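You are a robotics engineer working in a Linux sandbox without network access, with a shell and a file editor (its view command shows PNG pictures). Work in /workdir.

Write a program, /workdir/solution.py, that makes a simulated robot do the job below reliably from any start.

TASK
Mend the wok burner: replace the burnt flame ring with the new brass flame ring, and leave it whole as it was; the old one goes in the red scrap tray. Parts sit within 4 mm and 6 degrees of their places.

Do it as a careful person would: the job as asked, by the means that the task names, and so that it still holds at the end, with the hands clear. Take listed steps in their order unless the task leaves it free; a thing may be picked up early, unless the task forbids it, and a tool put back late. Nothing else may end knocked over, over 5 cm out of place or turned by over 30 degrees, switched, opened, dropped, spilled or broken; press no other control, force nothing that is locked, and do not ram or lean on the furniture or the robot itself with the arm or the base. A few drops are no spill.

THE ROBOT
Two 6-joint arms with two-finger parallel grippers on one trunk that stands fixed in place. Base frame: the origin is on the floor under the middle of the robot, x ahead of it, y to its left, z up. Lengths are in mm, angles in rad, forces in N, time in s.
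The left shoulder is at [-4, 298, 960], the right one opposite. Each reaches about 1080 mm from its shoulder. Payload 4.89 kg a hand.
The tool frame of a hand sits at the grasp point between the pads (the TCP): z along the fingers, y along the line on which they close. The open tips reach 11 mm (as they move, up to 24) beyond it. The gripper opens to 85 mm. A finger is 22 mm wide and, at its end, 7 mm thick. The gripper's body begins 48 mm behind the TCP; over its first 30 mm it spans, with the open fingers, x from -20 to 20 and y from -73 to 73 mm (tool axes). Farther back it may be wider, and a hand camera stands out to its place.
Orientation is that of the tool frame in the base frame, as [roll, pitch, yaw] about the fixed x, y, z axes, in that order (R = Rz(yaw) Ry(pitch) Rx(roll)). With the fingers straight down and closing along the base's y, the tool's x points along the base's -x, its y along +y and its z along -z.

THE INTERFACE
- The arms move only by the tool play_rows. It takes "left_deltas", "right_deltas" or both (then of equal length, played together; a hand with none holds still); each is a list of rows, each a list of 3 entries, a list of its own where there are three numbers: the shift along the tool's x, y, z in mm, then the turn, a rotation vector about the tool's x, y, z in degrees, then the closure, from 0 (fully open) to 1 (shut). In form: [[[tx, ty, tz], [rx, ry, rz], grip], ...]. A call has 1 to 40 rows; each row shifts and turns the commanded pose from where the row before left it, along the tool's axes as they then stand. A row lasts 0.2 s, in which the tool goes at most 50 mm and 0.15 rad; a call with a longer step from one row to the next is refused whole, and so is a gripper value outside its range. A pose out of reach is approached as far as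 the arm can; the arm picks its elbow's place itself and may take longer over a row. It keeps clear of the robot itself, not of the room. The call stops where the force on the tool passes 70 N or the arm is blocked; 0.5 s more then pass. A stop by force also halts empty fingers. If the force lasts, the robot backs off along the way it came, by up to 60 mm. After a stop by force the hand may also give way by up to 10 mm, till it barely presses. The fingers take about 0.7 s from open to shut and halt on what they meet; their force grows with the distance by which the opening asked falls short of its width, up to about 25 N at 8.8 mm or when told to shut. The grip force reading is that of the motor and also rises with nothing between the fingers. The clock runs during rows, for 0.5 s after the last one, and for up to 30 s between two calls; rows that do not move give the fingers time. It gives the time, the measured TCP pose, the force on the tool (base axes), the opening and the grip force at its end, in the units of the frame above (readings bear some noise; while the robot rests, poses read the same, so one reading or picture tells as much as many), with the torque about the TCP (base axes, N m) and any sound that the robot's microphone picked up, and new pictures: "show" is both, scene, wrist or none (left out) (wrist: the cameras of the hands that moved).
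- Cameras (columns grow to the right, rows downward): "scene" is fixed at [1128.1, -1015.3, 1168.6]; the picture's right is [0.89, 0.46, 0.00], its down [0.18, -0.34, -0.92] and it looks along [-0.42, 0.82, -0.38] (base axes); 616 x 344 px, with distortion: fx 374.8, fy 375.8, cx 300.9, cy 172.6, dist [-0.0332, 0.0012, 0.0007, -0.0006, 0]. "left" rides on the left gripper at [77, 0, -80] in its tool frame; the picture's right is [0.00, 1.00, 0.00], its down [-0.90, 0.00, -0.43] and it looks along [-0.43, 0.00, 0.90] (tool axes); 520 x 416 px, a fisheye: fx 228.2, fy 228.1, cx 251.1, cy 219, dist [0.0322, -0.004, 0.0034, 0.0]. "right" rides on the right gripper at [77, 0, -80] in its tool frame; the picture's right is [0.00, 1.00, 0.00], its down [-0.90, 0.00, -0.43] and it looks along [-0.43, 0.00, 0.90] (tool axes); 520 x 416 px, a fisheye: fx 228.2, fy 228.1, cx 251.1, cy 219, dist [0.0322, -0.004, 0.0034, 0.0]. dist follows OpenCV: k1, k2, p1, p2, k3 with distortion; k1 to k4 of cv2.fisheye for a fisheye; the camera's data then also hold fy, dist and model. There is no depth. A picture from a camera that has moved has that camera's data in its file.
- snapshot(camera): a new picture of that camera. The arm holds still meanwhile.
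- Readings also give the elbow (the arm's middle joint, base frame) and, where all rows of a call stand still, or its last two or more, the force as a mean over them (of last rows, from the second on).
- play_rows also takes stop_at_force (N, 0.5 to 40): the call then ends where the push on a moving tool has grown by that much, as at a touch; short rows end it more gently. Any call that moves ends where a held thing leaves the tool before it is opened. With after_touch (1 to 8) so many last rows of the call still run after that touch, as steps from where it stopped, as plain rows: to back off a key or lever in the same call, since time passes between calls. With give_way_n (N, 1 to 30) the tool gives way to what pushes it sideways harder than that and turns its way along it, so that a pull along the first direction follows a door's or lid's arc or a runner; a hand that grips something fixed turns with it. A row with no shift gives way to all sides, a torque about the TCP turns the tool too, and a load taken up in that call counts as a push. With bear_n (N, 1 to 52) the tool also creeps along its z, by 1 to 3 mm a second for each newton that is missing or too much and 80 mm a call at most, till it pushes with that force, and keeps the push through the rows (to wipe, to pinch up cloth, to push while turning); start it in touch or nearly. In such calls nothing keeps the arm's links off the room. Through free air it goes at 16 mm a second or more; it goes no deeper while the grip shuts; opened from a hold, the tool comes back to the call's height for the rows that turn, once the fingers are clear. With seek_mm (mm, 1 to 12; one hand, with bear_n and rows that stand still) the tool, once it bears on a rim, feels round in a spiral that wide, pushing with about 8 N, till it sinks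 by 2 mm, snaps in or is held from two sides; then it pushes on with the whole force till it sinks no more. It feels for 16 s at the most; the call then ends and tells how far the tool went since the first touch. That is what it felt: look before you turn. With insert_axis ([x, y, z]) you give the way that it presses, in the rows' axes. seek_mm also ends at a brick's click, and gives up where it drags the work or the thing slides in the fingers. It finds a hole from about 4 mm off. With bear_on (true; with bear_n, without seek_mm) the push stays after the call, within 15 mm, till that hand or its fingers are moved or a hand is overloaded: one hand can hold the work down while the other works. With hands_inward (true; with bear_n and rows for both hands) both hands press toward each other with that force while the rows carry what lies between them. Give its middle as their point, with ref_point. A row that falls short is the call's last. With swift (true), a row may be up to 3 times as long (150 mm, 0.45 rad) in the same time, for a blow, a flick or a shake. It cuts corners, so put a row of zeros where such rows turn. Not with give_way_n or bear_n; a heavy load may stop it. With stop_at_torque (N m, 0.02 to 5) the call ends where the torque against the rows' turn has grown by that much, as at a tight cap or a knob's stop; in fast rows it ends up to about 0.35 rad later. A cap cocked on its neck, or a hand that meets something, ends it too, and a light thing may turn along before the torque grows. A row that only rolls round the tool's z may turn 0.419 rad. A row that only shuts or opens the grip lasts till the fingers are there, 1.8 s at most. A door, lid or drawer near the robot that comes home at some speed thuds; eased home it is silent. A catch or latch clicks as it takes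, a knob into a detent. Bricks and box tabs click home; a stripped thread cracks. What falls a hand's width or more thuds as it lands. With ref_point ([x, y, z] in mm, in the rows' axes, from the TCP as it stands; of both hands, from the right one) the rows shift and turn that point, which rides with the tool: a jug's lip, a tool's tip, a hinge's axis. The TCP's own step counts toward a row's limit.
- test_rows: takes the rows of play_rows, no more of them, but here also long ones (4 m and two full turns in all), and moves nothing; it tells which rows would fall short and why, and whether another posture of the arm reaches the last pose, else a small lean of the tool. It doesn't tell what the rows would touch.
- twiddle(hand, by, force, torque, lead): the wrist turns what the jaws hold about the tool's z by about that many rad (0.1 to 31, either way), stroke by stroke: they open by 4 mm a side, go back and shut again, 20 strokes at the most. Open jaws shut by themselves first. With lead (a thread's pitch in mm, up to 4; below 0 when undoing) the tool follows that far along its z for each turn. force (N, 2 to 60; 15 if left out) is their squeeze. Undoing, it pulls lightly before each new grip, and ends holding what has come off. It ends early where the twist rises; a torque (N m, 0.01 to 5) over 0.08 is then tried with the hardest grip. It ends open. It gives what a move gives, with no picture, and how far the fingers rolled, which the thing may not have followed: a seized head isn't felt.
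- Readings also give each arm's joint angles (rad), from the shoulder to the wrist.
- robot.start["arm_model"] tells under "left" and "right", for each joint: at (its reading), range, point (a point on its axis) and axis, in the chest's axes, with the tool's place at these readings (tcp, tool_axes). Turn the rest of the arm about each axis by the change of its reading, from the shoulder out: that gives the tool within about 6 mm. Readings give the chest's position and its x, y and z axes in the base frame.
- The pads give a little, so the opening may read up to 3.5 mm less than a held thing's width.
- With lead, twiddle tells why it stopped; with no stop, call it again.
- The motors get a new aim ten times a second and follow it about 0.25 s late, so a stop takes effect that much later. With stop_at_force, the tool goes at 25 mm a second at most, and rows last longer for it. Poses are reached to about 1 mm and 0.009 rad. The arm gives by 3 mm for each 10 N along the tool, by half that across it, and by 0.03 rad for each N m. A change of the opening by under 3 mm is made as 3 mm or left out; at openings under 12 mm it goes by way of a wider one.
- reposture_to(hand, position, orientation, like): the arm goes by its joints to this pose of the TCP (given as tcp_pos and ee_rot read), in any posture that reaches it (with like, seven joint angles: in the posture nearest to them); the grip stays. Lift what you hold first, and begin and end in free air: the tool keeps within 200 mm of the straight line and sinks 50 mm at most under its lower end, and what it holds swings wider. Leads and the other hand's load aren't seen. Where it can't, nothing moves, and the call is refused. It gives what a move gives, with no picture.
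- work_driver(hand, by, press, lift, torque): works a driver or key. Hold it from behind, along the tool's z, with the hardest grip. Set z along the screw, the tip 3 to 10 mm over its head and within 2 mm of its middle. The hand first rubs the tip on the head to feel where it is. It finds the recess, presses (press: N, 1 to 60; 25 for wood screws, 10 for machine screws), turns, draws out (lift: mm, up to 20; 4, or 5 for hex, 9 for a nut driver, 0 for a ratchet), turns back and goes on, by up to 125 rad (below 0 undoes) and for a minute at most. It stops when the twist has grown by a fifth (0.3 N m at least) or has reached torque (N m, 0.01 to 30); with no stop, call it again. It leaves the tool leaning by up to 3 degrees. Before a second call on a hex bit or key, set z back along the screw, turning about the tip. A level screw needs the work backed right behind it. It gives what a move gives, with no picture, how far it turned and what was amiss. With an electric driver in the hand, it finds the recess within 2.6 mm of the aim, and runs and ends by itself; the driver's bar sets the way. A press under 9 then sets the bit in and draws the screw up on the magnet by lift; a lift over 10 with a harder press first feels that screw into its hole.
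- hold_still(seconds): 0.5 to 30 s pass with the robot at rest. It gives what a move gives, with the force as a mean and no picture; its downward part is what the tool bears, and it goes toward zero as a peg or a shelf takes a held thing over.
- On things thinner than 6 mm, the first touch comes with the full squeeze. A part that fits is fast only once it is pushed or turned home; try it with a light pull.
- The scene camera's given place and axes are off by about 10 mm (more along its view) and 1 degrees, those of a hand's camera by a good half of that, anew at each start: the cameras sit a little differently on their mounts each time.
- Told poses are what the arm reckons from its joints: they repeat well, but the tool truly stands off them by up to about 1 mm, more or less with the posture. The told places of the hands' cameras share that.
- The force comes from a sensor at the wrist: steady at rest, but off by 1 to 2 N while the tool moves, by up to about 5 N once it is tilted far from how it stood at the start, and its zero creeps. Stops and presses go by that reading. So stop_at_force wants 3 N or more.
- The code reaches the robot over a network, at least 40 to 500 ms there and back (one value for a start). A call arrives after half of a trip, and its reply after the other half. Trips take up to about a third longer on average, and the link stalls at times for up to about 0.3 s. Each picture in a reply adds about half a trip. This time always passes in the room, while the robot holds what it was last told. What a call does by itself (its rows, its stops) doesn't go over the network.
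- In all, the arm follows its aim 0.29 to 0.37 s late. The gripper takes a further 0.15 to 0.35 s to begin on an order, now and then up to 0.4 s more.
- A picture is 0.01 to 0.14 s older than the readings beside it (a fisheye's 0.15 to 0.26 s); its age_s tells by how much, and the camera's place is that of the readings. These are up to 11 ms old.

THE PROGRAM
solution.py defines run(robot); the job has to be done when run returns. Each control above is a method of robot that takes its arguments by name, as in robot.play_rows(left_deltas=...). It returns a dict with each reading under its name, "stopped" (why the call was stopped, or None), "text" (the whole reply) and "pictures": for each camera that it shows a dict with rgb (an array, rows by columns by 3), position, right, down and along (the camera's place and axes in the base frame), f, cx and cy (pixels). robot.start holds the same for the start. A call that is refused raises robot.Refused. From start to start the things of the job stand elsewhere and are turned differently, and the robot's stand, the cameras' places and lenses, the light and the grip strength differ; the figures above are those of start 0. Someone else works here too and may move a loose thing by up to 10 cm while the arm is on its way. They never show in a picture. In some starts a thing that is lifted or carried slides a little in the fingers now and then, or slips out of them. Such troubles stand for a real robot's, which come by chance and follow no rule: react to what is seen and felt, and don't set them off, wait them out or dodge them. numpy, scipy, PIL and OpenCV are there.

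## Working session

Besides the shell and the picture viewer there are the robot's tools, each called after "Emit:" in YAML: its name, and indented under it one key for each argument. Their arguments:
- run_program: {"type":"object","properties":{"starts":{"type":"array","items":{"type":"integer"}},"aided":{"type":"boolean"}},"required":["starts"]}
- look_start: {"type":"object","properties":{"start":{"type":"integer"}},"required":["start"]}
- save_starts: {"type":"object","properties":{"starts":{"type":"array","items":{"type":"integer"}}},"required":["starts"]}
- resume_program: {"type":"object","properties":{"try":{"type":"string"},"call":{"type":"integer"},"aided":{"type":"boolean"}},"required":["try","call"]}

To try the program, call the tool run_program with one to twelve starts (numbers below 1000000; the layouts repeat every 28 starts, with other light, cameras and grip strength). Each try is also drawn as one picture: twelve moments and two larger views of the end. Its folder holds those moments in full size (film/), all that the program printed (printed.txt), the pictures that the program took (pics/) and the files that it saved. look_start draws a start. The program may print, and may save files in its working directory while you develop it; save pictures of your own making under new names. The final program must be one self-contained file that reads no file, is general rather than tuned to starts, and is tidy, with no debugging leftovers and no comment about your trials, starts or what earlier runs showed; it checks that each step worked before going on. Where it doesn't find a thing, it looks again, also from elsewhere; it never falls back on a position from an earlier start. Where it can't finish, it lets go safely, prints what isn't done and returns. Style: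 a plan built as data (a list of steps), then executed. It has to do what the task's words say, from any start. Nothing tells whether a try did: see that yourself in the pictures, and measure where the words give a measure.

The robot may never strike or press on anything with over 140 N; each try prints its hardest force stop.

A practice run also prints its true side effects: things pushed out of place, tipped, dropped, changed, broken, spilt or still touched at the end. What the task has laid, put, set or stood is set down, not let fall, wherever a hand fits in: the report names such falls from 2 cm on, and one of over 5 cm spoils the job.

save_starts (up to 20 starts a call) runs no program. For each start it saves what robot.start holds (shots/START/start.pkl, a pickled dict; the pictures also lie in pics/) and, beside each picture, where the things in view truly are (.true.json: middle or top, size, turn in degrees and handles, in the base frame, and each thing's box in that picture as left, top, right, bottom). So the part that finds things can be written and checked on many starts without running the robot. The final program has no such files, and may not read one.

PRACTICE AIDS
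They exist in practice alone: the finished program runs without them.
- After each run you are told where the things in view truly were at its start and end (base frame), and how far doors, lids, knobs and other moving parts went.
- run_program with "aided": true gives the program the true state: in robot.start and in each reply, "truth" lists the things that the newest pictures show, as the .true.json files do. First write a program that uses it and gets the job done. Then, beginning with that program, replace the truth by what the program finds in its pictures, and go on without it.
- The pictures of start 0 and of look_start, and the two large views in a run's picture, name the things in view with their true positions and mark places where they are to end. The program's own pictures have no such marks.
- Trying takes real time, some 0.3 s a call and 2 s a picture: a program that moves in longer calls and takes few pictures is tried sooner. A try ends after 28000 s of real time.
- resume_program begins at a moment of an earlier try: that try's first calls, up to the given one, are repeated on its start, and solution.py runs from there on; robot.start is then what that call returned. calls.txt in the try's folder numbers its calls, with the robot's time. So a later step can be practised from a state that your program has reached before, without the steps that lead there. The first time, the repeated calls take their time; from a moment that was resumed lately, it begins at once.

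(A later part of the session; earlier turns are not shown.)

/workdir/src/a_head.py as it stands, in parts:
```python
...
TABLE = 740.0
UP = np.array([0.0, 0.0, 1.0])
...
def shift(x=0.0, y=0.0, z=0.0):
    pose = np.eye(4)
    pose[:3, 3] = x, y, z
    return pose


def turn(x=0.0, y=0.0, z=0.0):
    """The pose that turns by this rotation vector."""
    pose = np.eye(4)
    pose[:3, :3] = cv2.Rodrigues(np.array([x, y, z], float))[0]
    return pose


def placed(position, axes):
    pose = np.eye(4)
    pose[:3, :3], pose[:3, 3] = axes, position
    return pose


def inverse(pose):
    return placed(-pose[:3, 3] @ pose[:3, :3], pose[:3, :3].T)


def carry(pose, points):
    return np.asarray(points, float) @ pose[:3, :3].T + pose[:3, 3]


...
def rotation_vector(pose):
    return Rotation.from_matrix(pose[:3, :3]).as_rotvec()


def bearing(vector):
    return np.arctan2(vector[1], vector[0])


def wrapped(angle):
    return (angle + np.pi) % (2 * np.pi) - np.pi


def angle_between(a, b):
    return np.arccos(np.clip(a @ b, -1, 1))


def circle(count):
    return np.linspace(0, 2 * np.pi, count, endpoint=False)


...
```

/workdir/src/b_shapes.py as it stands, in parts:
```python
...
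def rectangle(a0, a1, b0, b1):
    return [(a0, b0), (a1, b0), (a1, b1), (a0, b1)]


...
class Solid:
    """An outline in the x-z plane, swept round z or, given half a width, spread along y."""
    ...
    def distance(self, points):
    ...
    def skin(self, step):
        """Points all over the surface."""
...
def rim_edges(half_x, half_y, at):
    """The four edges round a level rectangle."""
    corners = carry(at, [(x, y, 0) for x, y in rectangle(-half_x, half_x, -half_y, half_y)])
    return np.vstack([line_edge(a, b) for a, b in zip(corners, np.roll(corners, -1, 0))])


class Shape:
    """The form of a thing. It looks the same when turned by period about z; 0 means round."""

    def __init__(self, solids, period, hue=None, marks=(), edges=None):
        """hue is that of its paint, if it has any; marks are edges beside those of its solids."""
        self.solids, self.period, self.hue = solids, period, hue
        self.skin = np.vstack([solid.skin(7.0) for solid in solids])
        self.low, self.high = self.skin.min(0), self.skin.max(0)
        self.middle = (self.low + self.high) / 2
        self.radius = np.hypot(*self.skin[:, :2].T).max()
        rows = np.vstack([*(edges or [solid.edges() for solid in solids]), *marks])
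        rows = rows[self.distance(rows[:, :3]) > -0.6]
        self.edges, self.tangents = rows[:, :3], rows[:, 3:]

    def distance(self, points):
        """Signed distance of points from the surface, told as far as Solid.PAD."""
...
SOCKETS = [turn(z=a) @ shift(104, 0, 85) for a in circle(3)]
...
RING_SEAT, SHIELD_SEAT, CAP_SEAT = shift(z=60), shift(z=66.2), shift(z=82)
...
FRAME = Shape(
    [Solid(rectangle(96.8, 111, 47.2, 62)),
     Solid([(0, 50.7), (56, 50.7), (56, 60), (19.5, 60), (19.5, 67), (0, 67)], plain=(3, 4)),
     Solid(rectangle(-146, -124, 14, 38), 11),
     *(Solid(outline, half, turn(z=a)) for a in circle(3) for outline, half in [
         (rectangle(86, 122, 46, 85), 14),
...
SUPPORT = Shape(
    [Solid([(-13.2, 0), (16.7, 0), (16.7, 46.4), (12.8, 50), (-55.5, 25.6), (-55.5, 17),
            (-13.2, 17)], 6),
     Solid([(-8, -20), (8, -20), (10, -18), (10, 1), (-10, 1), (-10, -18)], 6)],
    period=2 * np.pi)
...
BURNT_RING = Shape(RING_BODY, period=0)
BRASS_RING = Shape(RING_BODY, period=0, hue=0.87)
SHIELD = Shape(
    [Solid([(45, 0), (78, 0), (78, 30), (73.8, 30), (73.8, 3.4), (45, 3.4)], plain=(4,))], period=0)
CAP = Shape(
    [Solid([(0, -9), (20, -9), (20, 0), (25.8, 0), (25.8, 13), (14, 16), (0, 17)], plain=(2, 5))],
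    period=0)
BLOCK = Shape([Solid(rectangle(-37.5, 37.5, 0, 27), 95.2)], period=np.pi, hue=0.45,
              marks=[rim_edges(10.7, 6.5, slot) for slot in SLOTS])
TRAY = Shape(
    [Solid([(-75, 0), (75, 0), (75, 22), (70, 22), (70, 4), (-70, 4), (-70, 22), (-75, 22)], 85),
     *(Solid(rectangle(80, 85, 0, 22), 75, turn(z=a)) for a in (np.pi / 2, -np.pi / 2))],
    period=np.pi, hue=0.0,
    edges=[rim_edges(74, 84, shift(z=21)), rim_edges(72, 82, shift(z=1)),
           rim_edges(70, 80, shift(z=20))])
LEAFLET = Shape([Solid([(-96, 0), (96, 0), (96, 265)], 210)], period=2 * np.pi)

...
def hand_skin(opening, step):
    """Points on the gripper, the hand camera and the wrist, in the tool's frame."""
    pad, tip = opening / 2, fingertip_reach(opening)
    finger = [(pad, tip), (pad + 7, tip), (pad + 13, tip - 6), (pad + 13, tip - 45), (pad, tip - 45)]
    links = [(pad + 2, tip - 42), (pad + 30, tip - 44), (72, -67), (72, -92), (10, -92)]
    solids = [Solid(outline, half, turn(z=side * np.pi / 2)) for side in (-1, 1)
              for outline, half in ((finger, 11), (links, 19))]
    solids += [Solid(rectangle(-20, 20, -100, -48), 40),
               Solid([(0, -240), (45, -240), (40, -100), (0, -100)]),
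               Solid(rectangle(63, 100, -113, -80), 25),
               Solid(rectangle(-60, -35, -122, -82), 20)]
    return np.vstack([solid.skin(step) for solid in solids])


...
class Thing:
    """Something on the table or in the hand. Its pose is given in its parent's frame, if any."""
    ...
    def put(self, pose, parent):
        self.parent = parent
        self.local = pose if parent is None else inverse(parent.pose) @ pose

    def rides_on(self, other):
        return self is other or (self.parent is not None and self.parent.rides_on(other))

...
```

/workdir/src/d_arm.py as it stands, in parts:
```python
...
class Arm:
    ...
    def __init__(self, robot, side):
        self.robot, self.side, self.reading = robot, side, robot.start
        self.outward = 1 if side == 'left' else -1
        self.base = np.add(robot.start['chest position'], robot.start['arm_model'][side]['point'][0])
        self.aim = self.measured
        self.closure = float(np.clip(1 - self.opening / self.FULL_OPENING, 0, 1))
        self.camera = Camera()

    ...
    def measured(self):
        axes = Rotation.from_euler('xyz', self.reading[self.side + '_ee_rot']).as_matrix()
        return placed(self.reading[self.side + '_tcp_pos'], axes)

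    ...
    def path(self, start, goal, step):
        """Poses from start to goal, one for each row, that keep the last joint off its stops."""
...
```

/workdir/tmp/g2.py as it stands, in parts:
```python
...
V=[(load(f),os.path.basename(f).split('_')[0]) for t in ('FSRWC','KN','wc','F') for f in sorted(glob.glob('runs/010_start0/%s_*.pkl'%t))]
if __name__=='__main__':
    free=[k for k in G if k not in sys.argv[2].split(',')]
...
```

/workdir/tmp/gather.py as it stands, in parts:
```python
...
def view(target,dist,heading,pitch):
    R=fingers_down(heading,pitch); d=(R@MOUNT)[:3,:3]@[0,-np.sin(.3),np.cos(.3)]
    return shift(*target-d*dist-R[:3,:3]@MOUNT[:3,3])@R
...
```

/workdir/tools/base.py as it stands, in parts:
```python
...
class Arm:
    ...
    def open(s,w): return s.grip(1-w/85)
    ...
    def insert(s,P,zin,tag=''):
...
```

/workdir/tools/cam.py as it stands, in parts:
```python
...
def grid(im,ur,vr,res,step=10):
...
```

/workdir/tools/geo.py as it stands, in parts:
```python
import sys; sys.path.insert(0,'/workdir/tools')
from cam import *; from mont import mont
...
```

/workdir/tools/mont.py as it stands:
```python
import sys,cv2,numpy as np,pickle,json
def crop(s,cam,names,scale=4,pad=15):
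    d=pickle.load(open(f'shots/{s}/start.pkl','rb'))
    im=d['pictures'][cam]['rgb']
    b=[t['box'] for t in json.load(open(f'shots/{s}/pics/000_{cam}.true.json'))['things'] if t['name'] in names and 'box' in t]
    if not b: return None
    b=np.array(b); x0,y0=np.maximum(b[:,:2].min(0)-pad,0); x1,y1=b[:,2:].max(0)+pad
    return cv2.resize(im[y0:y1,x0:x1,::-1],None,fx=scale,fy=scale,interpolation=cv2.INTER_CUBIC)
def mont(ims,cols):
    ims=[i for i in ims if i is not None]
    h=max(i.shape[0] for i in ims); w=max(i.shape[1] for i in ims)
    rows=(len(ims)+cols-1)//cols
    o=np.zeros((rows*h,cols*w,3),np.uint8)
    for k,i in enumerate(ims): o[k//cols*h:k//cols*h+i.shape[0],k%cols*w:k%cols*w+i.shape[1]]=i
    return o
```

Emit:
run_program:
  starts: [1,2,3,5,9,11]
  aided: true

```text
start 1: the program ran to its end; ended at 34 s after 17 calls; force stops 0; side effects: none; picture: runs/013_start1/film.png
truly, at the start (base frame, mm): wok burner frame middle [801.0, 315.0, 782.0], turned 13.0 degrees; wind shield middle [799.0, 324.0, 821.0], turned 13.0 degrees; brass flame ring middle [530.0, 220.0, 751.0], turned 142.0 degrees; burner cap middle [799.0, 324.0, 826.0], turned 13.0 degrees; pan support middle [780.0, 406.0, 840.0], turned 103.0 degrees; pan support middle [737.0, 266.0, 840.0], turned -137.0 degrees; pan support middle [880.0, 299.0, 840.0], turned -17.0 degrees; burnt flame ring middle [799.0, 324.0, 811.0], turned 13.0 degrees; red scrap tray top [1102.0, 272.0, 744.0], turned -38.0 degrees; slotted block middle [540.0, 400.0, 753.0], turned 0.0 degrees; leaflet middle [793.0, 655.0, 873.0], turned -14.0 degrees
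truly, at the end (base frame, mm): wok burner frame middle [801.0, 315.0, 782.0], turned 13.0 degrees; wind shield middle [799.0, 324.0, 821.0], turned 13.0 degrees; brass flame ring middle [530.0, 220.0, 751.0], turned 142.0 degrees; burner cap middle [799.0, 324.0, 826.0], turned 13.0 degrees; pan support middle [780.0, 406.0, 840.0], turned 103.0 degrees; pan support middle [737.0, 266.0, 840.0], turned -137.0 degrees; pan support middle [880.0, 299.0, 840.0], turned -17.0 degrees; burnt flame ring middle [799.0, 324.0, 811.0], turned 13.0 degrees; red scrap tray top [1102.0, 272.0, 744.0], turned -38.0 degrees; slotted block middle [540.0, 400.0, 753.0], turned 0.0 degrees; leaflet middle [793.0, 655.0, 873.0], turned -14.0 degrees; red scrap tray middle [1102.0, 272.0, 751.0], turned -38.0 degrees
True [ 767.43765389  328.09956058 1038.16813678]
True [811.9593596  365.8998898  968.60363535]
True [753.97039968 359.73042149 983.4681673 ]
True [798.20316076 310.36357578 974.37467821]
real 27 cpu 0 calls 17

start 2: the program ran to its end; ended at 31 s after 17 calls; force stops 0; side effects: none; picture: runs/013_start2/film.png
truly, at the start (base frame, mm): wok burner frame middle [858.0, -231.0, 782.0], turned -34.0 degrees; wind shield middle [863.0, -223.0, 821.0], turned -34.0 degrees; brass flame ring middle [617.0, -133.0, 751.0], turned 160.0 degrees; burner cap middle [863.0, -223.0, 826.0], turned -34.0 degrees; pan support middle [911.0, -154.0, 840.0], turned 56.0 degrees; pan support middle [779.0, -217.0, 840.0], turned 176.0 degrees; pan support middle [900.0, -299.0, 840.0], turned -64.0 degrees; burnt flame ring middle [863.0, -223.0, 811.0], turned -34.0 degrees; red scrap tray top [1041.0, -444.0, 744.0], turned -26.0 degrees; slotted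 block middle [700.0, 7.0, 753.0], turned -45.0 degrees
truly, at the end (base frame, mm): wok burner frame middle [858.0, -231.0, 782.0], turned -34.0 degrees; wind shield middle [863.0, -223.0, 821.0], turned -34.0 degrees; brass flame ring middle [617.0, -133.0, 751.0], turned 160.0 degrees; burner cap middle [863.0, -223.0, 826.0], turned -34.0 degrees; pan support middle [911.0, -154.0, 840.0], turned 56.0 degrees; pan support middle [779.0, -217.0, 840.0], turned 176.0 degrees; pan support middle [900.0, -299.0, 840.0], turned -64.0 degrees; burnt flame ring middle [863.0, -223.0, 811.0], turned -34.0 degrees; red scrap tray top [1041.0, -444.0, 744.0], turned -26.0 degrees; leaflet middle [1089.0, 5.0, 873.0], turned -51.0 degrees; red scrap tray middle [1041.0, -444.0, 751.0], turned -26.0 degrees; slotted block middle [700.0, 7.0, 753.0], turned -45.0 degrees
True [ 832.08936698 -230.58425047 1038.16813678]
True [ 859.94069536 -179.24858377  968.60363535]
True [ 808.10088511 -205.95842997  983.4681673 ]
True [ 867.18526146 -236.00271529  974.37467821]
real 27 cpu 0 calls 17

start 3: the program ran to its end; ended at 35 s after 17 calls; force stops 0; side effects: none; picture: runs/013_start3/film.png
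truly, at the start (base frame, mm): wok burner frame middle [801.0, 242.0, 782.0], turned 13.0 degrees; wind shield middle [799.0, 251.0, 821.0], turned 13.0 degrees; brass flame ring middle [506.0, 175.0, 751.0], turned -119.0 degrees; burner cap middle [799.0, 251.0, 826.0], turned 13.0 degrees; pan support middle [781.0, 333.0, 840.0], turned 103.0 degrees; pan support middle [737.0, 194.0, 840.0], turned -137.0 degrees; pan support middle [880.0, 226.0, 840.0], turned -17.0 degrees; burnt flame ring middle [799.0, 251.0, 811.0], turned 13.0 degrees; red scrap tray top [1100.0, 292.0, 744.0], turned -10.0 degrees; slotted block middle [540.0, 350.0, 753.0], turned 0.0 degrees
truly, at the end (base frame, mm): wok burner frame middle [801.0, 242.0, 782.0], turned 13.0 degrees; wind shield middle [799.0, 251.0, 821.0], turned 13.0 degrees; brass flame ring middle [506.0, 175.0, 751.0], turned -119.0 degrees; burner cap middle [799.0, 251.0, 826.0], turned 13.0 degrees; pan support middle [781.0, 333.0, 840.0], turned 103.0 degrees; pan support middle [737.0, 194.0, 840.0], turned -137.0 degrees; pan support middle [880.0, 226.0, 840.0], turned -17.0 degrees; burnt flame ring middle [799.0, 251.0, 811.0], turned 13.0 degrees; red scrap tray top [1100.0, 292.0, 744.0], turned -10.0 degrees; slotted block middle [540.0, 350.0, 753.0], turned 0.0 degrees; leaflet middle [787.0, 591.0, 873.0], turned 16.0 degrees; red scrap tray middle [1100.0, 292.0, 751.0], turned -10.0 degrees
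True [ 767.97461989  258.10027308 1038.16813678]
True [815.90840983 291.46790634 968.60363535]
True [757.59520712 290.87444108 983.4681673 ]
True [796.90224209 237.50235464 974.37467821]
real 27 cpu 0 calls 17

start 5: the program ran to its end; ended at 39 s after 17 calls; force stops 0; side effects: none; picture: runs/013_start5/film.png
truly, at the start (base frame, mm): wok burner frame middle [759.0, -361.0, 782.0], turned -35.0 degrees; wind shield middle [764.0, -354.0, 821.0], turned -35.0 degrees; brass flame ring middle [490.0, -271.0, 751.0], turned 133.0 degrees; burner cap middle [764.0, -354.0, 826.0], turned -35.0 degrees; pan support middle [812.0, -285.0, 840.0], turned 55.0 degrees; pan support middle [680.0, -347.0, 840.0], turned 175.0 degrees; pan support middle [801.0, -430.0, 840.0], turned -65.0 degrees; burnt flame ring middle [764.0, -354.0, 811.0], turned -35.0 degrees; red scrap tray top [963.0, -601.0, 744.0], turned -42.0 degrees; slotted block middle [629.0, -134.0, 753.0], turned -45.0 degrees
truly, at the end (base frame, mm): wok burner frame middle [759.0, -361.0, 782.0], turned -35.0 degrees; wind shield middle [764.0, -354.0, 821.0], turned -35.0 degrees; brass flame ring middle [490.0, -271.0, 751.0], turned 133.0 degrees; burner cap middle [764.0, -354.0, 826.0], turned -35.0 degrees; pan support middle [812.0, -285.0, 840.0], turned 55.0 degrees; pan support middle [680.0, -347.0, 840.0], turned 175.0 degrees; pan support middle [801.0, -430.0, 840.0], turned -65.0 degrees; burnt flame ring middle [764.0, -354.0, 811.0], turned -35.0 degrees; red scrap tray top [963.0, -601.0, 744.0], turned -42.0 degrees; slotted block middle [629.0, -134.0, 753.0], turned -45.0 degrees; leaflet middle [1056.0, -215.0, 873.0], turned -57.0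 degrees; red scrap tray middle [963.0, -601.0, 751.0], turned -42.0 degrees
   [3] 5.9 STOP ['the left forearm leant on something, up to 26 N', 'stops so far: 1', 'stopped in row 3 (left hand): the arm was blocked (forearm on something outside); the commanded pose is now the measured one']
True [ 732.31151698 -356.97121733 1038.16813678]
True [ 767.38714453 -310.27274284  968.60363535]
True [ 712.19199738 -329.09500473  983.4681673 ]
True [ 766.23401831 -367.47576271  974.37467821]
real 30 cpu 0 calls 17

start 9: the program ran to its end; ended at 39 s after 17 calls; force stops 0; side effects: none; picture: runs/013_start9/film.png
truly, at the start (base frame, mm): wok burner frame middle [788.0, -339.0, 782.0], turned -48.0 degrees; wind shield middle [794.0, -333.0, 821.0], turned -48.0 degrees; brass flame ring middle [521.0, -254.0, 751.0], turned -133.0 degrees; burner cap middle [794.0, -333.0, 826.0], turned -48.0 degrees; pan support middle [857.0, -276.0, 840.0], turned 42.0 degrees; pan support middle [714.0, -307.0, 840.0], turned 162.0 degrees; pan support middle [812.0, -416.0, 840.0], turned -78.0 degrees; burnt flame ring middle [794.0, -333.0, 811.0], turned -48.0 degrees; red scrap tray top [889.0, -600.0, 744.0], turned -80.0 degrees; slotted block middle [629.0, -134.0, 753.0], turned -45.0 degrees
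truly, at the end (base frame, mm): wok burner frame middle [788.0, -339.0, 782.0], turned -48.0 degrees; wind shield middle [794.0, -333.0, 821.0], turned -48.0 degrees; brass flame ring middle [521.0, -254.0, 751.0], turned -133.0 degrees; burner cap middle [794.0, -333.0, 826.0], turned -48.0 degrees; pan support middle [857.0, -276.0, 840.0], turned 42.0 degrees; pan support middle [714.0, -307.0, 840.0], turned 162.0 degrees; pan support middle [812.0, -416.0, 840.0], turned -78.0 degrees; burnt flame ring middle [794.0, -333.0, 811.0], turned -48.0 degrees; red scrap tray top [889.0, -600.0, 744.0], turned -80.0 degrees; leaflet middle [1038.0, -180.0, 873.0], turned -51.0 degrees; slotted block middle [629.0, -134.0, 753.0], turned -45.0 degrees; red scrap tray middle [889.0, -600.0, 751.0], turned -80.0 degrees
   [3] 5.5 STOP ['the left forearm leant on something, up to 33 N', 'stops so far: 1', 'stopped in row 3 (left hand): the arm was blocked (forearm on something outside); the commanded pose is now the measured one']
True [ 762.3937703  -336.74624249 1038.16813678]
True [ 796.3154347  -289.20291644  968.60363535]
True [ 741.59771323 -309.37102909  983.4681673 ]
True [ 796.56331254 -346.4170208   974.37467821]
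real 28 cpu 0 calls 17

start 11: the program ran to its end; ended at 32 s after 17 calls; force stops 0; side effects: none; picture: runs/013_start11/film.png
truly, at the start (base frame, mm): wok burner frame middle [800.0, 250.0, 782.0], turned -7.0 degrees; wind shield middle [801.0, 259.0, 821.0], turned -7.0 degrees; brass flame ring middle [580.0, 178.0, 751.0], turned 30.0 degrees; burner cap middle [801.0, 259.0, 826.0], turned -7.0 degrees; pan support middle [811.0, 342.0, 840.0], turned 83.0 degrees; pan support middle [723.0, 225.0, 840.0], turned -157.0 degrees; pan support middle [869.0, 208.0, 840.0], turned -37.0 degrees; burnt flame ring middle [801.0, 259.0, 811.0], turned -7.0 degrees; red scrap tray top [1047.0, 198.0, 744.0], turned 6.0 degrees; slotted block middle [540.0, 350.0, 753.0], turned 0.0 degrees; leaflet middle [926.0, 553.0, 873.0], turned 10.0 degrees
truly, at the end (base frame, mm): wok burner frame middle [800.0, 250.0, 782.0], turned -7.0 degrees; wind shield middle [801.0, 259.0, 821.0], turned -7.0 degrees; brass flame ring middle [580.0, 178.0, 751.0], turned 30.0 degrees; burner cap middle [801.0, 259.0, 826.0], turned -7.0 degrees; pan support middle [811.0, 342.0, 840.0], turned 83.0 degrees; pan support middle [723.0, 225.0, 840.0], turned -157.0 degrees; pan support middle [869.0, 208.0, 840.0], turned -37.0 degrees; burnt flame ring middle [801.0, 259.0, 811.0], turned -7.0 degrees; red scrap tray top [1047.0, 198.0, 744.0], turned 6.0 degrees; red scrap tray middle [1047.0, 198.0, 751.0], turned 6.0 degrees; slotted block middle [540.0, 350.0, 753.0], turned 0.0 degrees; leaflet middle [926.0, 553.0, 873.0], turned 10.0 degrees
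True [ 769.89693898  265.75186524 1038.16813678]
True [817.45348365 299.65499529 968.60363535]
True [759.15060444 298.40756294 983.4681673 ]
True [799.05375518 245.47967643 974.37467821]
real 27 cpu 0 calls 17
```

View /workdir/runs/013_start5/film.png

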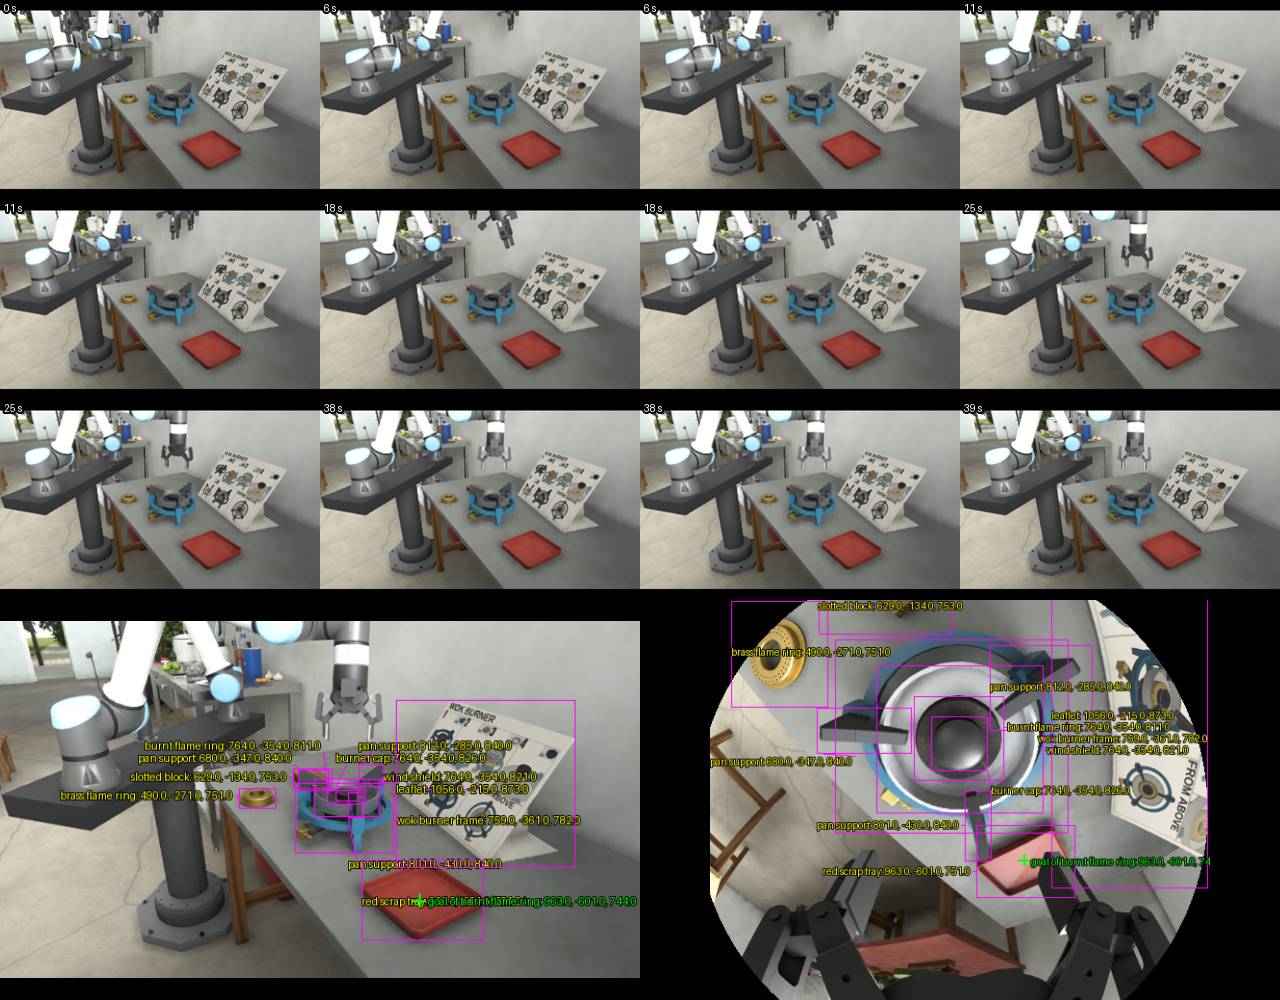

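```bash
cd /workdir; cat > tools/log.py <<'E'
import pickle,glob,sys,cv2,numpy as np
sys.path.insert(0,'/workdir/tools')
from mont import mont
def load(d):
    f=open(glob.glob('/workdir/runs/%s*/log.pkl'%d)[0] if '_start' not in d else '/workdir/runs/%s/log.pkl'%d,'rb'); L=[]
    while True:
        try: L.append(pickle.load(f))
        except EOFError: return L
def pics(L):
    return [(i,c,p) for i,(n,k,r) in enumerate(L) for c,p in r.get('pictures',{}).items() if c!='scene']
if __name__=='__main__':
    # log.py run cols scale [call numbers]
    ims=[]
    for d in sys.argv[1].split(','):
        L=load(d); want=[int(x) for x in sys.argv[4:]]
        for i,c,p in pics(L):
            if want and i not in want: continue
            im=cv2.resize(np.ascontiguousarray(p['rgb'][...,::-1]),None,fx=float(sys.argv[3]),fy=float(sys.argv[3]),interpolation=cv2.INTER_AREA)
            cv2.putText(im,'%d %s'%(i,c[0]),(3,14),0,0.5,(0,255,255),1); ims.append(im)
    cv2.imwrite('/workdir/tmp/a.png',mont(ims,int(sys.argv[2])))
E
python tools/log.py 013_start5,013_start1 5 0.7
```

```text
(no output)
```

View /workdir/tmp/a.png

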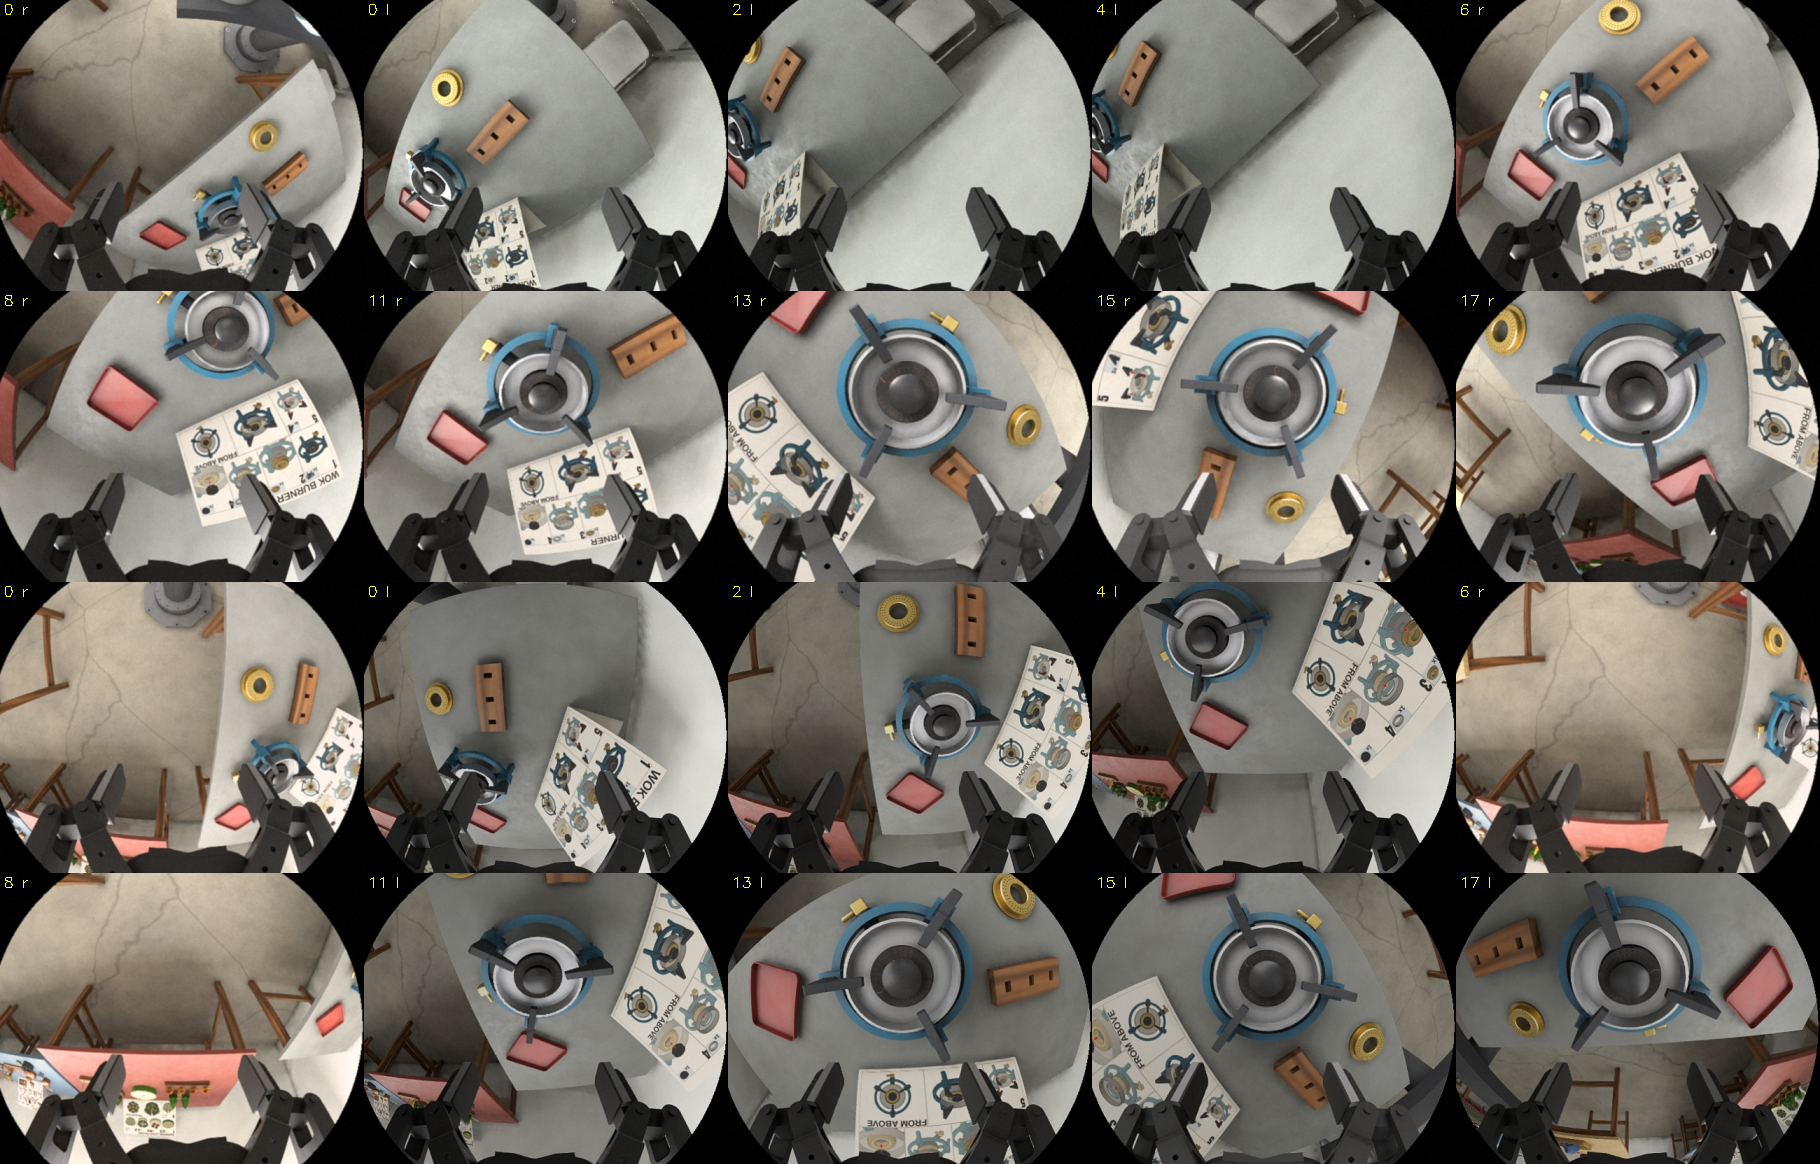

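```bash
cd /workdir/src
cat >> b_shapes.py <<'E'

def distance_to(things, points):
    """Distance of points from the nearest of the things."""
    nearest = np.full(points.shape[:-1], Solid.PAD)
    for thing in things:
        nearest = np.minimum(nearest, thing.distance(points))
    return nearest

E
python - <<'E'
s=open('b_shapes.py').read()
s=s.replace("""LEAFLET = Shape(""","""TABLE_TOP = Shape([Solid(rectangle(-600, 600, -1, 0), 350)], period=np.pi, step=50.0,
                  edges=[rim_edges(600, 350, np.eye(4))])
LEAFLET = Shape(""")
s=s.replace("marks=(), edges=None):","marks=(), edges=None, step=7.0):").replace("solid.skin(7.0)","solid.skin(step)")
open('b_shapes.py','w').write(s)
E
cat > c_vision.py <<'E'

# ---------------------------------------------------------------- sight

MOUNT = placed((77, 0, -80), np.array([[0, 1, 0], [-0.90279, 0, -0.43008], [-0.43008, 0, 0.90279]]).T)


@dataclass(eq=False)
class Camera:
    """A hand camera and its pose in the tool's frame, as far as that has been measured."""

    mount: np.ndarray = field(default_factory=MOUNT.copy)


def blurred(image, sigma):
    return cv2.GaussianBlur(image, (0, 0), sigma)


def sampled(image, pixels):
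    pixels = pixels.astype(np.float32)
    return cv2.remap(image, pixels[..., 0], pixels[..., 1], cv2.INTER_LINEAR)


class Picture:
    """A picture of a hand camera, with the edges and colours in it."""

    DIRECTIONS = 12

    def __init__(self, data, camera, opening):
        axes = Rotation.from_matrix(np.transpose([data['right'], data['down'], data['along']]))
        self.tool = placed(data['position'], axes.as_matrix()) @ inverse(MOUNT)
        self.data, self.camera = data, camera
        self.image = blurred(data['rgb'].astype(np.float32), 0.7)
        self.slopes = [cv2.Sobel(self.image, -1, *order) / 8 for order in ((1, 0), (0, 1))]
        self.depth = self.free_depth(int(np.clip(round(opening), 0, 85)))
        grain = np.median(np.linalg.norm(self.slopes[0], axis=2)[self.depth > 1000])
        self.faint = 1.5 * grain + 0.012 * blurred(self.image.mean(2), 2.5)
        self.edge_maps = self.colour = None

    @property
    def pose(self):
        return self.tool @ self.camera.mount

    def pixels(self, local):
        """Where points that are given in the camera's frame show."""
        data = self.data
        off_axis = np.hypot(local[..., 0], local[..., 1]) + 1e-9
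        angle = np.arctan2(off_axis, local[..., 2])
        bent = angle * np.polyval([*data['dist'][::-1], 1], angle ** 2)
        return (local[..., :2] * (bent / off_axis)[..., None] * (data['f'], data['fy'])
                + (data['cx'], data['cy']))

    def project(self, points):
        return self.pixels(carry(inverse(self.pose), points))

    def cells(self, pixels):
        """Row and column indices of pixels, held within the picture."""
        return tuple(np.clip(pixels[..., 1 - k] + 0.5, 0, self.image.shape[k] - 1).astype(int)
                     for k in (0, 1))

    def free_depth(self, opening):
        """How far each pixel sees before the hand is in the way; 0 outside the lens's view."""
        local = carry(inverse(self.camera.mount), hand_skin(opening, 2.0))
        local = local[local[:, 2] > 30]
        depth = np.full(self.image.shape[:2], 1e4, np.float32)
        np.minimum.at(depth, self.cells(self.pixels(local)), np.linalg.norm(local, axis=1))
        rows, columns = np.indices(depth.shape)
        depth[np.hypot(columns - self.data['cx'], rows - self.data['cy']) > 250] = 0
        depth[[0, -1]] = depth[:, [0, -1]] = 0
        return cv2.erode(depth, np.ones((9, 9)))

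    def shows(self, points, things=()):
        """Which points are in view, hidden neither by the hand nor by the things."""
        back = self.pose[:3, 3] - points
        length = np.linalg.norm(back, axis=-1)
        seen = length < self.depth[self.cells(self.project(points))]
        along = np.r_[1.2:12:1.2, 12:125:3.5][:, None]
        for thing in things:
            rays = points[seen, None] + along * (back[seen] / length[seen, None])[:, None]
            seen[seen] = thing.distance(rays).min(1) > -0.3
        return seen

    def strength(self, slope, faint):
        """0 for a slope of brightness that may be mere grain, up to 1 for a clear edge."""
        return np.clip((slope / faint - 1) / 1.5, 0, 1)

    def crossings(self, points, tangents, width):
        """The edges that run alongside the projected edge points, within width pixels.

        Gives for each point how its crosswise place in the picture changes as the point moves,
        and the crosswise offsets and strengths of the edges beside it.
        """
        pixels = self.project(points)
        change = self.project(points[:, None] + 0.1 * np.eye(3)) - pixels[:, None]
        along = np.einsum('nk,nkj->nj', tangents, change)
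        along /= np.linalg.norm(along, axis=1, keepdims=True) + 1e-12
        across = along[:, ::-1] * (-1, 1)
        offsets = np.arange(-round(width) - 1, round(width) + 1.5)
        line = pixels[:, None] + offsets[:, None] * across[:, None]
        du, dv = (sum(sampled(slope, line + k * along[:, None]) for k in (-1.5, 0, 1.5)) / 3
                  for slope in self.slopes)
        slope, astray = (np.linalg.norm(du * way[:, :1, None] + dv * way[:, 1:, None], axis=2)
                         for way in (across, along))
        before, here, after = slope[:, :-2], slope[:, 1:-1], slope[:, 2:]
        peak = (here >= before) & (here > after) & (here > 1.8 * astray[:, 1:-1])
        fine = 0.5 * (before - after) / np.minimum(before - 2 * here + after, -1e-6)
        strength = peak * self.strength(here, sampled(self.faint, line[:, 1:-1]))
        best = np.argsort(-strength * np.log1p(here), axis=1)[:, :int(2 + width / 3)]
        return (10 * np.einsum('nkj,nj->nk', change, across),
                np.take_along_axis(offsets[1:-1] + fine * peak, best, 1),
                np.take_along_axis(strength, best, 1))

    def edge_evidence(self, cells, directions):
        """How much more than their surroundings these pixels look like edges of these directions."""
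        if self.edge_maps is None:
            du, dv = self.slopes
            uu, uv, vv = (blurred((a * b).sum(2), 1.0) for a, b in ((du, du), (du, dv), (dv, dv)))
            slope = np.sqrt(np.hypot(uu - vv, 2 * uv))
            normal = np.arctan2(2 * uv, uu - vv) / 2
            ridge = slope > blurred(slope, 2.0) * 1.1
            strength = ridge * self.strength(slope, self.faint) * (self.depth > 1000)
            maps = [strength * (abs(np.cos(normal - a / 2)) < 0.3) for a in circle(self.DIRECTIONS)]
            maps = [blurred(cv2.dilate(m.astype(np.float32), np.ones((4, 4))), 1.5) for m in maps]
            self.edge_maps = np.array(maps) - blurred(np.mean(maps, axis=0), 6.0)
        angle = np.arctan2(directions[..., 1], directions[..., 0])
        return self.edge_maps[(np.round(angle * self.DIRECTIONS / np.pi).astype(int)
                               % self.DIRECTIONS, *cells)]

    def paint_evidence(self, cells, hue):
        """How much these pixels look like paint of this hue."""
        if self.colour is None:
            levels = np.log(self.image + 10)
            levels -= np.median(levels[self.depth > 1000], axis=0)
            self.colour = levels @ np.exp(1j * circle(3)) * (self.depth > 1000)
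        colour = self.colour[cells]
        return np.clip(abs(colour) / 0.3, 0, 1) * np.exp(-(wrapped(np.angle(colour) - hue) / 0.35) ** 2)


def visible_edges(picture, things, scene):
    """The things' edge points that the picture shows, and the edges' directions there."""
    points = np.vstack([carry(thing.pose, thing.shape.edges) for thing in things])
    tangents = np.vstack([thing.shape.tangents @ thing.pose[:3, :3].T for thing in things])
    seen = picture.shows(points, scene)
    return points[seen], tangents[seen]


def agreement(pictures, things, scene):
    """The share of the things' visible edges that the pictures bear out."""
    found = []
    for picture in pictures:
        points, tangents = visible_edges(picture, things, scene)
        if len(points):
            _, offsets, strengths = picture.crossings(points, tangents, 3)
            found.extend((strengths * np.exp(-0.5 * offsets ** 2)).max(1))
    return np.sum(found) / (len(found) + 5)


def twist_rows(rates, points, about):
    """How the points' crosswise offsets change with a shift and a turn in the frame about."""
    return np.hstack([rates @ about[:3, :3], np.cross(points - about[:3, 3], rates) @ about[:3, :3]])


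def best_twist(rows, offsets, strengths, sofar, guesses, blurs):
    """The twist that best brings edge points onto the edges found beside them.

    Twists are in units of their expected spread. Each guess is improved while the blur shrinks.
    """
    for blur in blurs:
        miss = offsets - (guesses @ rows.T)[..., None]
        likeness = strengths * np.exp(-0.5 * (miss / blur) ** 2)
        total = likeness.sum(2) + 0.15
        weights = likeness.sum(2) / total / (blur + 0.5) ** 2
        pull = (likeness * miss).sum(2) / total / (blur + 0.5) ** 2
        merit = np.log(likeness.max(2) + 0.15).sum(1) / 3 - ((guesses + sofar) ** 2).sum(1) / 2
        stiffness = (weights[:, None] * rows.T) @ rows + np.eye(len(sofar))
        guesses = guesses + np.linalg.solve(stiffness, (pull @ rows - guesses - sofar)[..., None])[..., 0]
    return guesses[merit.argmax()]


def fit(pictures, scene, free, camera=None):
    """Moves things, with all that rides on them, till their edges lie on those in the pictures.

    free lists (thing, frame, spread): how far the thing may shift along and turn about the axes
    of that frame. A camera that is given has its mount fitted as well.
    """
    spread = np.concatenate([spread for _, _, spread in free] + [[4] * 3 + [0.008] * 3] * bool(camera))
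    origins = [thing.pose for thing, _, _ in free]
    mount = camera.mount if camera else None
    twist = np.zeros(len(spread))
    for reach, count in ((2.5, 48), (0.5, 12), (0, 1)):
        found = []
        for picture, (k, (thing, about, _)) in product(pictures, enumerate(free)):
            points, tangents = visible_edges(picture, [t for t in scene if t.rides_on(thing)], scene)
            if not len(points):
                continue
            rates = picture.crossings(points, tangents, 1)[0]
            rows = np.zeros((len(points), len(spread)))
            rows[:, 6 * k:6 * k + 6] = twist_rows(rates, points, about)
            if camera:
                rows[:, -6:] = -twist_rows(rates, points, picture.pose)
            found.append((picture, points, tangents, rows * spread))
        if not found:
            return
        rows = np.vstack([item[3] for item in found])
        width = np.clip(reach * np.percentile(np.linalg.norm(rows, axis=1), 80), 3, 30)
        offsets, strengths = (np.vstack(part) for part in zip(*(
            picture.crossings(points, tangents, width)[1:] for picture, points, tangents, _ in found)))
        guesses = np.random.default_rng(0).normal(size=(count, len(spread))) * reach / 2.5
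        guesses[0] = 0
        some = slice(None, None, 1 + len(rows) * count // 40000)
        blurs = np.geomspace(max(width / 6, 1.0), 0.7 + reach / 4, 10)
        twist += best_twist(rows[some], offsets[some], strengths[some], twist, guesses, blurs)
        moves = [shift(*move[:3]) @ turn(*move[3:]) for move in (twist * spread).reshape(-1, 6)]
        for (thing, about, _), origin, move in zip(free, origins, moves):
            thing.put(about @ move @ inverse(about) @ origin, thing.parent)
        if camera:
            camera.mount = mount @ moves[-1]


class Evidence:
    """What several pictures tell of edges and paint at the points of a level grid."""

    def __init__(self, pictures, centre, half, cell):
        self.pictures, self.cell, self.layers = pictures, cell, {}
        span = np.arange(-half, half + 1, cell)
        self.grid = np.stack(np.meshgrid(centre[0] + span, centre[1] + span, [0], indexing='ij'), -1)[:, :, 0]

    def views(self, height):
        """Where each picture shows the grid at this height, and how that changes along x and y."""
        if height not in self.layers:
            pixels = [p.project(self.grid + height * UP).astype(np.float32) for p in self.pictures]
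            self.layers[height] = [(p, p.cells(uv), np.gradient(uv, axis=(0, 1)))
                                   for p, uv in zip(self.pictures, pixels)]
        return self.layers[height]

    def layer(self, height, direction=None, hue=None):
        key = height, direction, hue
        if key not in self.layers:
            self.layers[key] = sum(
                picture.paint_evidence(cells, hue) if direction is None else
                picture.edge_evidence(cells, dx * np.cos(direction) + dy * np.sin(direction))
                for picture, cells, (dx, dy) in self.views(height)).astype(np.float32)
        return self.layers[key]

    def votes(self, points, layers):
        """For each grid point, the mean of the layers at these offsets from it."""
        total, size = np.zeros(self.grid.shape[:2], np.float32), len(self.grid)
        for (i, j), layer in zip(np.round(points[:, :2] / self.cell).astype(int), layers):
            if max(abs(i), abs(j)) < size:
                total[max(-i, 0):size - i, max(-j, 0):size - j] += layer[max(i, 0):size + i, max(j, 0):size + j]
        return total / len(points)

    def candidates(self, thing, scene, poses, count):
        """The likeliest poses of a thing: some of the given poses, each moved over the grid."""
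        group = [other for other in scene if other.rides_on(thing)]
        ranked = []
        for pose in poses:
            thing.put(pose, None)
            points, tangents, paint = from_above(group)
            for yaw in circle(int(2 * np.pi * thing.shape.radius / self.cell / 2)):
                if yaw and yaw >= thing.shape.period:
                    break
                spin = turn(z=yaw)
                directions = np.round((bearing(tangents.T) + yaw) * 12 / np.pi) % 12 * np.pi / 12
                score = self.votes(carry(spin, points), [
                    self.layer(z, direction) for z, direction in zip(level(points), directions)])
                if thing.shape.hue is not None:
                    score += self.votes(carry(spin, paint), [
                        self.layer(z, hue=thing.shape.hue) for z in level(paint)]) / 2
                peaks = np.argwhere(score >= cv2.dilate(score, np.ones((9, 9))))
                peaks = peaks[np.argsort(-score[tuple(peaks.T)])[:count]]
                ranked += [(score[i, j], shift(*self.grid[i, j]) @ spin @ pose) for i, j in peaks]
        chosen = []
        for _, pose in sorted(ranked, key=lambda item: -item[0]):
            if all(mismatch(thing.shape, pose, other) > 0.3 * thing.shape.radius for other in chosen):
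                chosen.append(pose)
                if len(chosen) == count:
                    break
        return chosen


def level(points):
    return np.round(points[:, 2] / 6) * 6


def mismatch(shape, pose, other):
    """How far the shape's surface in one pose lies from that in the other, at most."""
    points = shape.skin[::len(shape.skin) // 60]
    return shape.distance(carry(inverse(other) @ pose, points)).max()


def from_above(group):
    """Some points on level edges, their directions, and some painted points, all open to the sky."""
    def open_ones(points):
        free = np.flatnonzero(distance_to(group, points[:, None] + np.r_[1.5:90:3][:, None] * UP).min(1) > 0.2)
        return free[np.linspace(0, len(free) - 1, min(len(free), 120)).astype(int)]

    points = np.vstack([carry(thing.pose, thing.shape.edges) for thing in group])
    tangents = np.vstack([thing.shape.tangents @ thing.pose[:3, :3].T for thing in group])
    flat = abs(tangents[:, 2]) < 0.5
    points, tangents = points[flat], tangents[flat]
    paint = carry(group[0].pose, group[0].shape.skin)
    keep = open_ones(points)
    return points[keep], tangents[keep], paint[open_ones(paint)[::3]]

E
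cd /workdir; cat > tools/dev.py <<'E'
import sys,glob,pickle,time,re
sys.path.insert(0,'/workdir/tools')
from mont import mont
import log
for _f in sorted(glob.glob('/workdir/src/*.py')): exec(compile(open(_f).read(),_f,'exec'))
np.set_printoptions(precision=2,suppress=True,linewidth=200)
def overlay(pic,things,scene,crop=None,sc=2):
    x0,y0,x1,y1=crop or (0,0,520,330)
    im=cv2.resize((255*(pic.data['rgb'][y0:y1,x0:x1,::-1]/255.)**.75).astype(np.uint8),None,fx=sc,fy=sc,interpolation=cv2.INTER_CUBIC)
    P,T=visible_edges(pic,things,scene)
    if len(P):
        _,o,s=pic.crossings(P,T,3); q=(s*np.exp(-.5*o**2)).max(1)
        for u,k in zip(pic.project(P),q): cv2.circle(im,tuple(int(x) for x in np.round(((u-[x0,y0])+.5)*sc-.5)),1,(0,255,0) if k>.4 else (0,0,255),-1)
    return im
def burner():
    f=Thing('frame',FRAME,shift(z=TABLE))
    return [f,Thing('ring',BURNT_RING,RING_SEAT,f),Thing('shield',SHIELD,SHIELD_SEAT,f),Thing('cap',CAP,CAP_SEAT,f)]+[Thing('s%d'%k,SUPPORT,s,f) for k,s in enumerate(SOCKETS)]
def desc(t): 
    p=t.pose; return '%s %s yaw %.1f tilt %.1f'%(t.name,p[:3,3].round(1),np.degrees(bearing(p[:3,0])),np.degrees(angle_between(p[:3,2],UP)))
E
cat > tmp/v1.py <<'E'
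import sys; sys.path.insert(0,'tools')
from dev import *
run=sys.argv[1]
L=log.load(run); cams=dict(left=Camera(),right=Camera())
P=[(i,c,Picture(p,cams[c],85)) for i,c,p in log.pics(L)]
side=P[-1][1]
T={t['name']:t for n,k,r in L for t in r.get('truth',[])}
B=burner(); scene=list(B)
def search(th,pics,centre,half,cell,count=4,spread=(5,5,2,.004,.004,.05)):
    t=time.time()
    ev=Evidence(pics,centre,half,cell); c=ev.candidates(th,scene,[shift(z=TABLE)],count); t1=time.time(); out=[]
    for p in c:
        th.put(p,None); fit(pics,scene,[(th,p,spread)]); a=agreement(pics,[x for x in scene if x.rides_on(th)],scene); out.append((a,th.pose)); print('   ',p[:2,3],round(np.degrees(bearing(p[:3,0]))),desc(th),round(a,2))
    th.put(max(out,key=lambda x:x[0])[1],None); print(desc(th),'t %.1f %.1f'%(t1-t,time.time()-t1))
search(B[0],[p for i,c,p in P if i==0],(750,0),700,6)
print(T['wind shield']['centre'],T['wind shield']['yaw']+90)
near=[p for i,c,p in P[-4:]]
t=time.time()
for k in range(2):
    B[0].put(shift(*B[0].pose[:2,3],TABLE)@turn(z=bearing(B[0].pose[:3,0])),None)
    fit(near,scene,[(B[0],B[0].pose,(6,6,.3,.001,.001,.03))],cams[side]); print(desc(B[0]),agreement(near,B,scene),time.time()-t); d=inverse(MOUNT)@cams[side].mount; print(d[:3,3],rotation_vector(d)*1000)
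use=[p for i,c,p in P if i==0]+near
for n,sh,half,cell in (('slotted block',BLOCK,550,5),('brass flame ring',BRASS_RING,550,5),('red scrap tray',TRAY,550,5),('leaflet',LEAFLET,600,6),('table',TABLE_TOP,900,8)):
    th=Thing(n,sh,shift(z=TABLE)); scene.append(th); search(th,use,B[0].pose[:2,3],half,cell,3,(5,5,.5,.002,.002,5/sh.radius))
    if n in T: print('TRUE',T[n].get('centre',T[n].get('top')),T[n]['yaw'])
cv2.imwrite('tmp/a.png',mont([overlay(p,scene,scene,sc=1.2) for p in use],3))
E
python tmp/v1.py 013_start5
```

```text
    [ 764. -358.] -62 frame [ 757.7 -354.7  747.5] yaw -64.8 tilt 0.7 0.59
frame [ 757.7 -354.7  747.5] yaw -64.8 tilt 0.7 t 1.4 0.4
[764.0, -354.0, 821.0] 55.0
frame [ 764.9 -354.5  739.6] yaw -64.6 tilt 0.0 0.7062188777968081 0.9089384078979492
[-5.43  2.47  6.69] [  3.38   1.99 -15.38]
frame [ 764.9 -354.5  739.6] yaw -64.3 tilt 0.0 0.7075301606361692 1.8116827011108398
[-5.61  2.49  6.7 ] [  3.36   4.48 -20.43]
    [ 624.89 -134.54] 45 slotted block [ 628.2 -135.4  739.5] yaw 45.5 tilt 0.1 0.7
slotted block [ 628.2 -135.4  739.5] yaw 45.5 tilt 0.1 t 0.5 0.1
TRUE [629.0, -134.0, 753.0] -45.0
    [ 489.89 -274.54] 0 brass flame ring [ 488.9 -272.2  739. ] yaw -0.0 tilt 0.1 0.74
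    [ 669.89 -169.54] 0 brass flame ring [ 669.2 -159.2  739.7] yaw -0.0 tilt 0.0 0.28
    [1049.89 -204.54] 0 brass flame ring [1058.1 -207.4  739.8] yaw 0.0 tilt 0.0 0.29
brass flame ring [ 488.9 -272.2  739. ] yaw -0.0 tilt 0.1 t 0.2 0.5
TRUE [490.0, -271.0, 751.0] 133.0/workdir/src/c_vision.py:84: RuntimeWarning: divide by zero encountered in divide
  return np.clip((slope / faint - 1) / 1.5, 0, 1)
/workdir/src/c_vision.py:84: RuntimeWarning: invalid value encountered in divide
  return np.clip((slope / faint - 1) / 1.5, 0, 1)
/workdir/src/c_vision.py:250: RuntimeWarning: invalid value encountered in divide
  return total / len(points)
Traceback (most recent call last):
  File "/workdir/tmp/v1.py", line 24, in <module>
    th=Thing(n,sh,shift(z=TABLE)); scene.append(th); search(th,use,B[0].pose[:2,3],half,cell,3,(5,5,.5,.002,.002,5/sh.radius))
                                                     ~~~~~~^^^^^^^^^^^^^^^^^^^^^^^^^^^^^^^^^^^^^^^^^^^^^^^^^^^^^^^^^^^^^^^^^^^
  File "/workdir/tmp/v1.py", line 14, in search
    th.put(max(out,key=lambda x:x[0])[1],None); print(desc(th),'t %.1f %.1f'%(t1-t,time.time()-t1))
           ~~~^^^^^^^^^^^^^^^^^^^^^^^
ValueError: max() iterable argument is empty
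```

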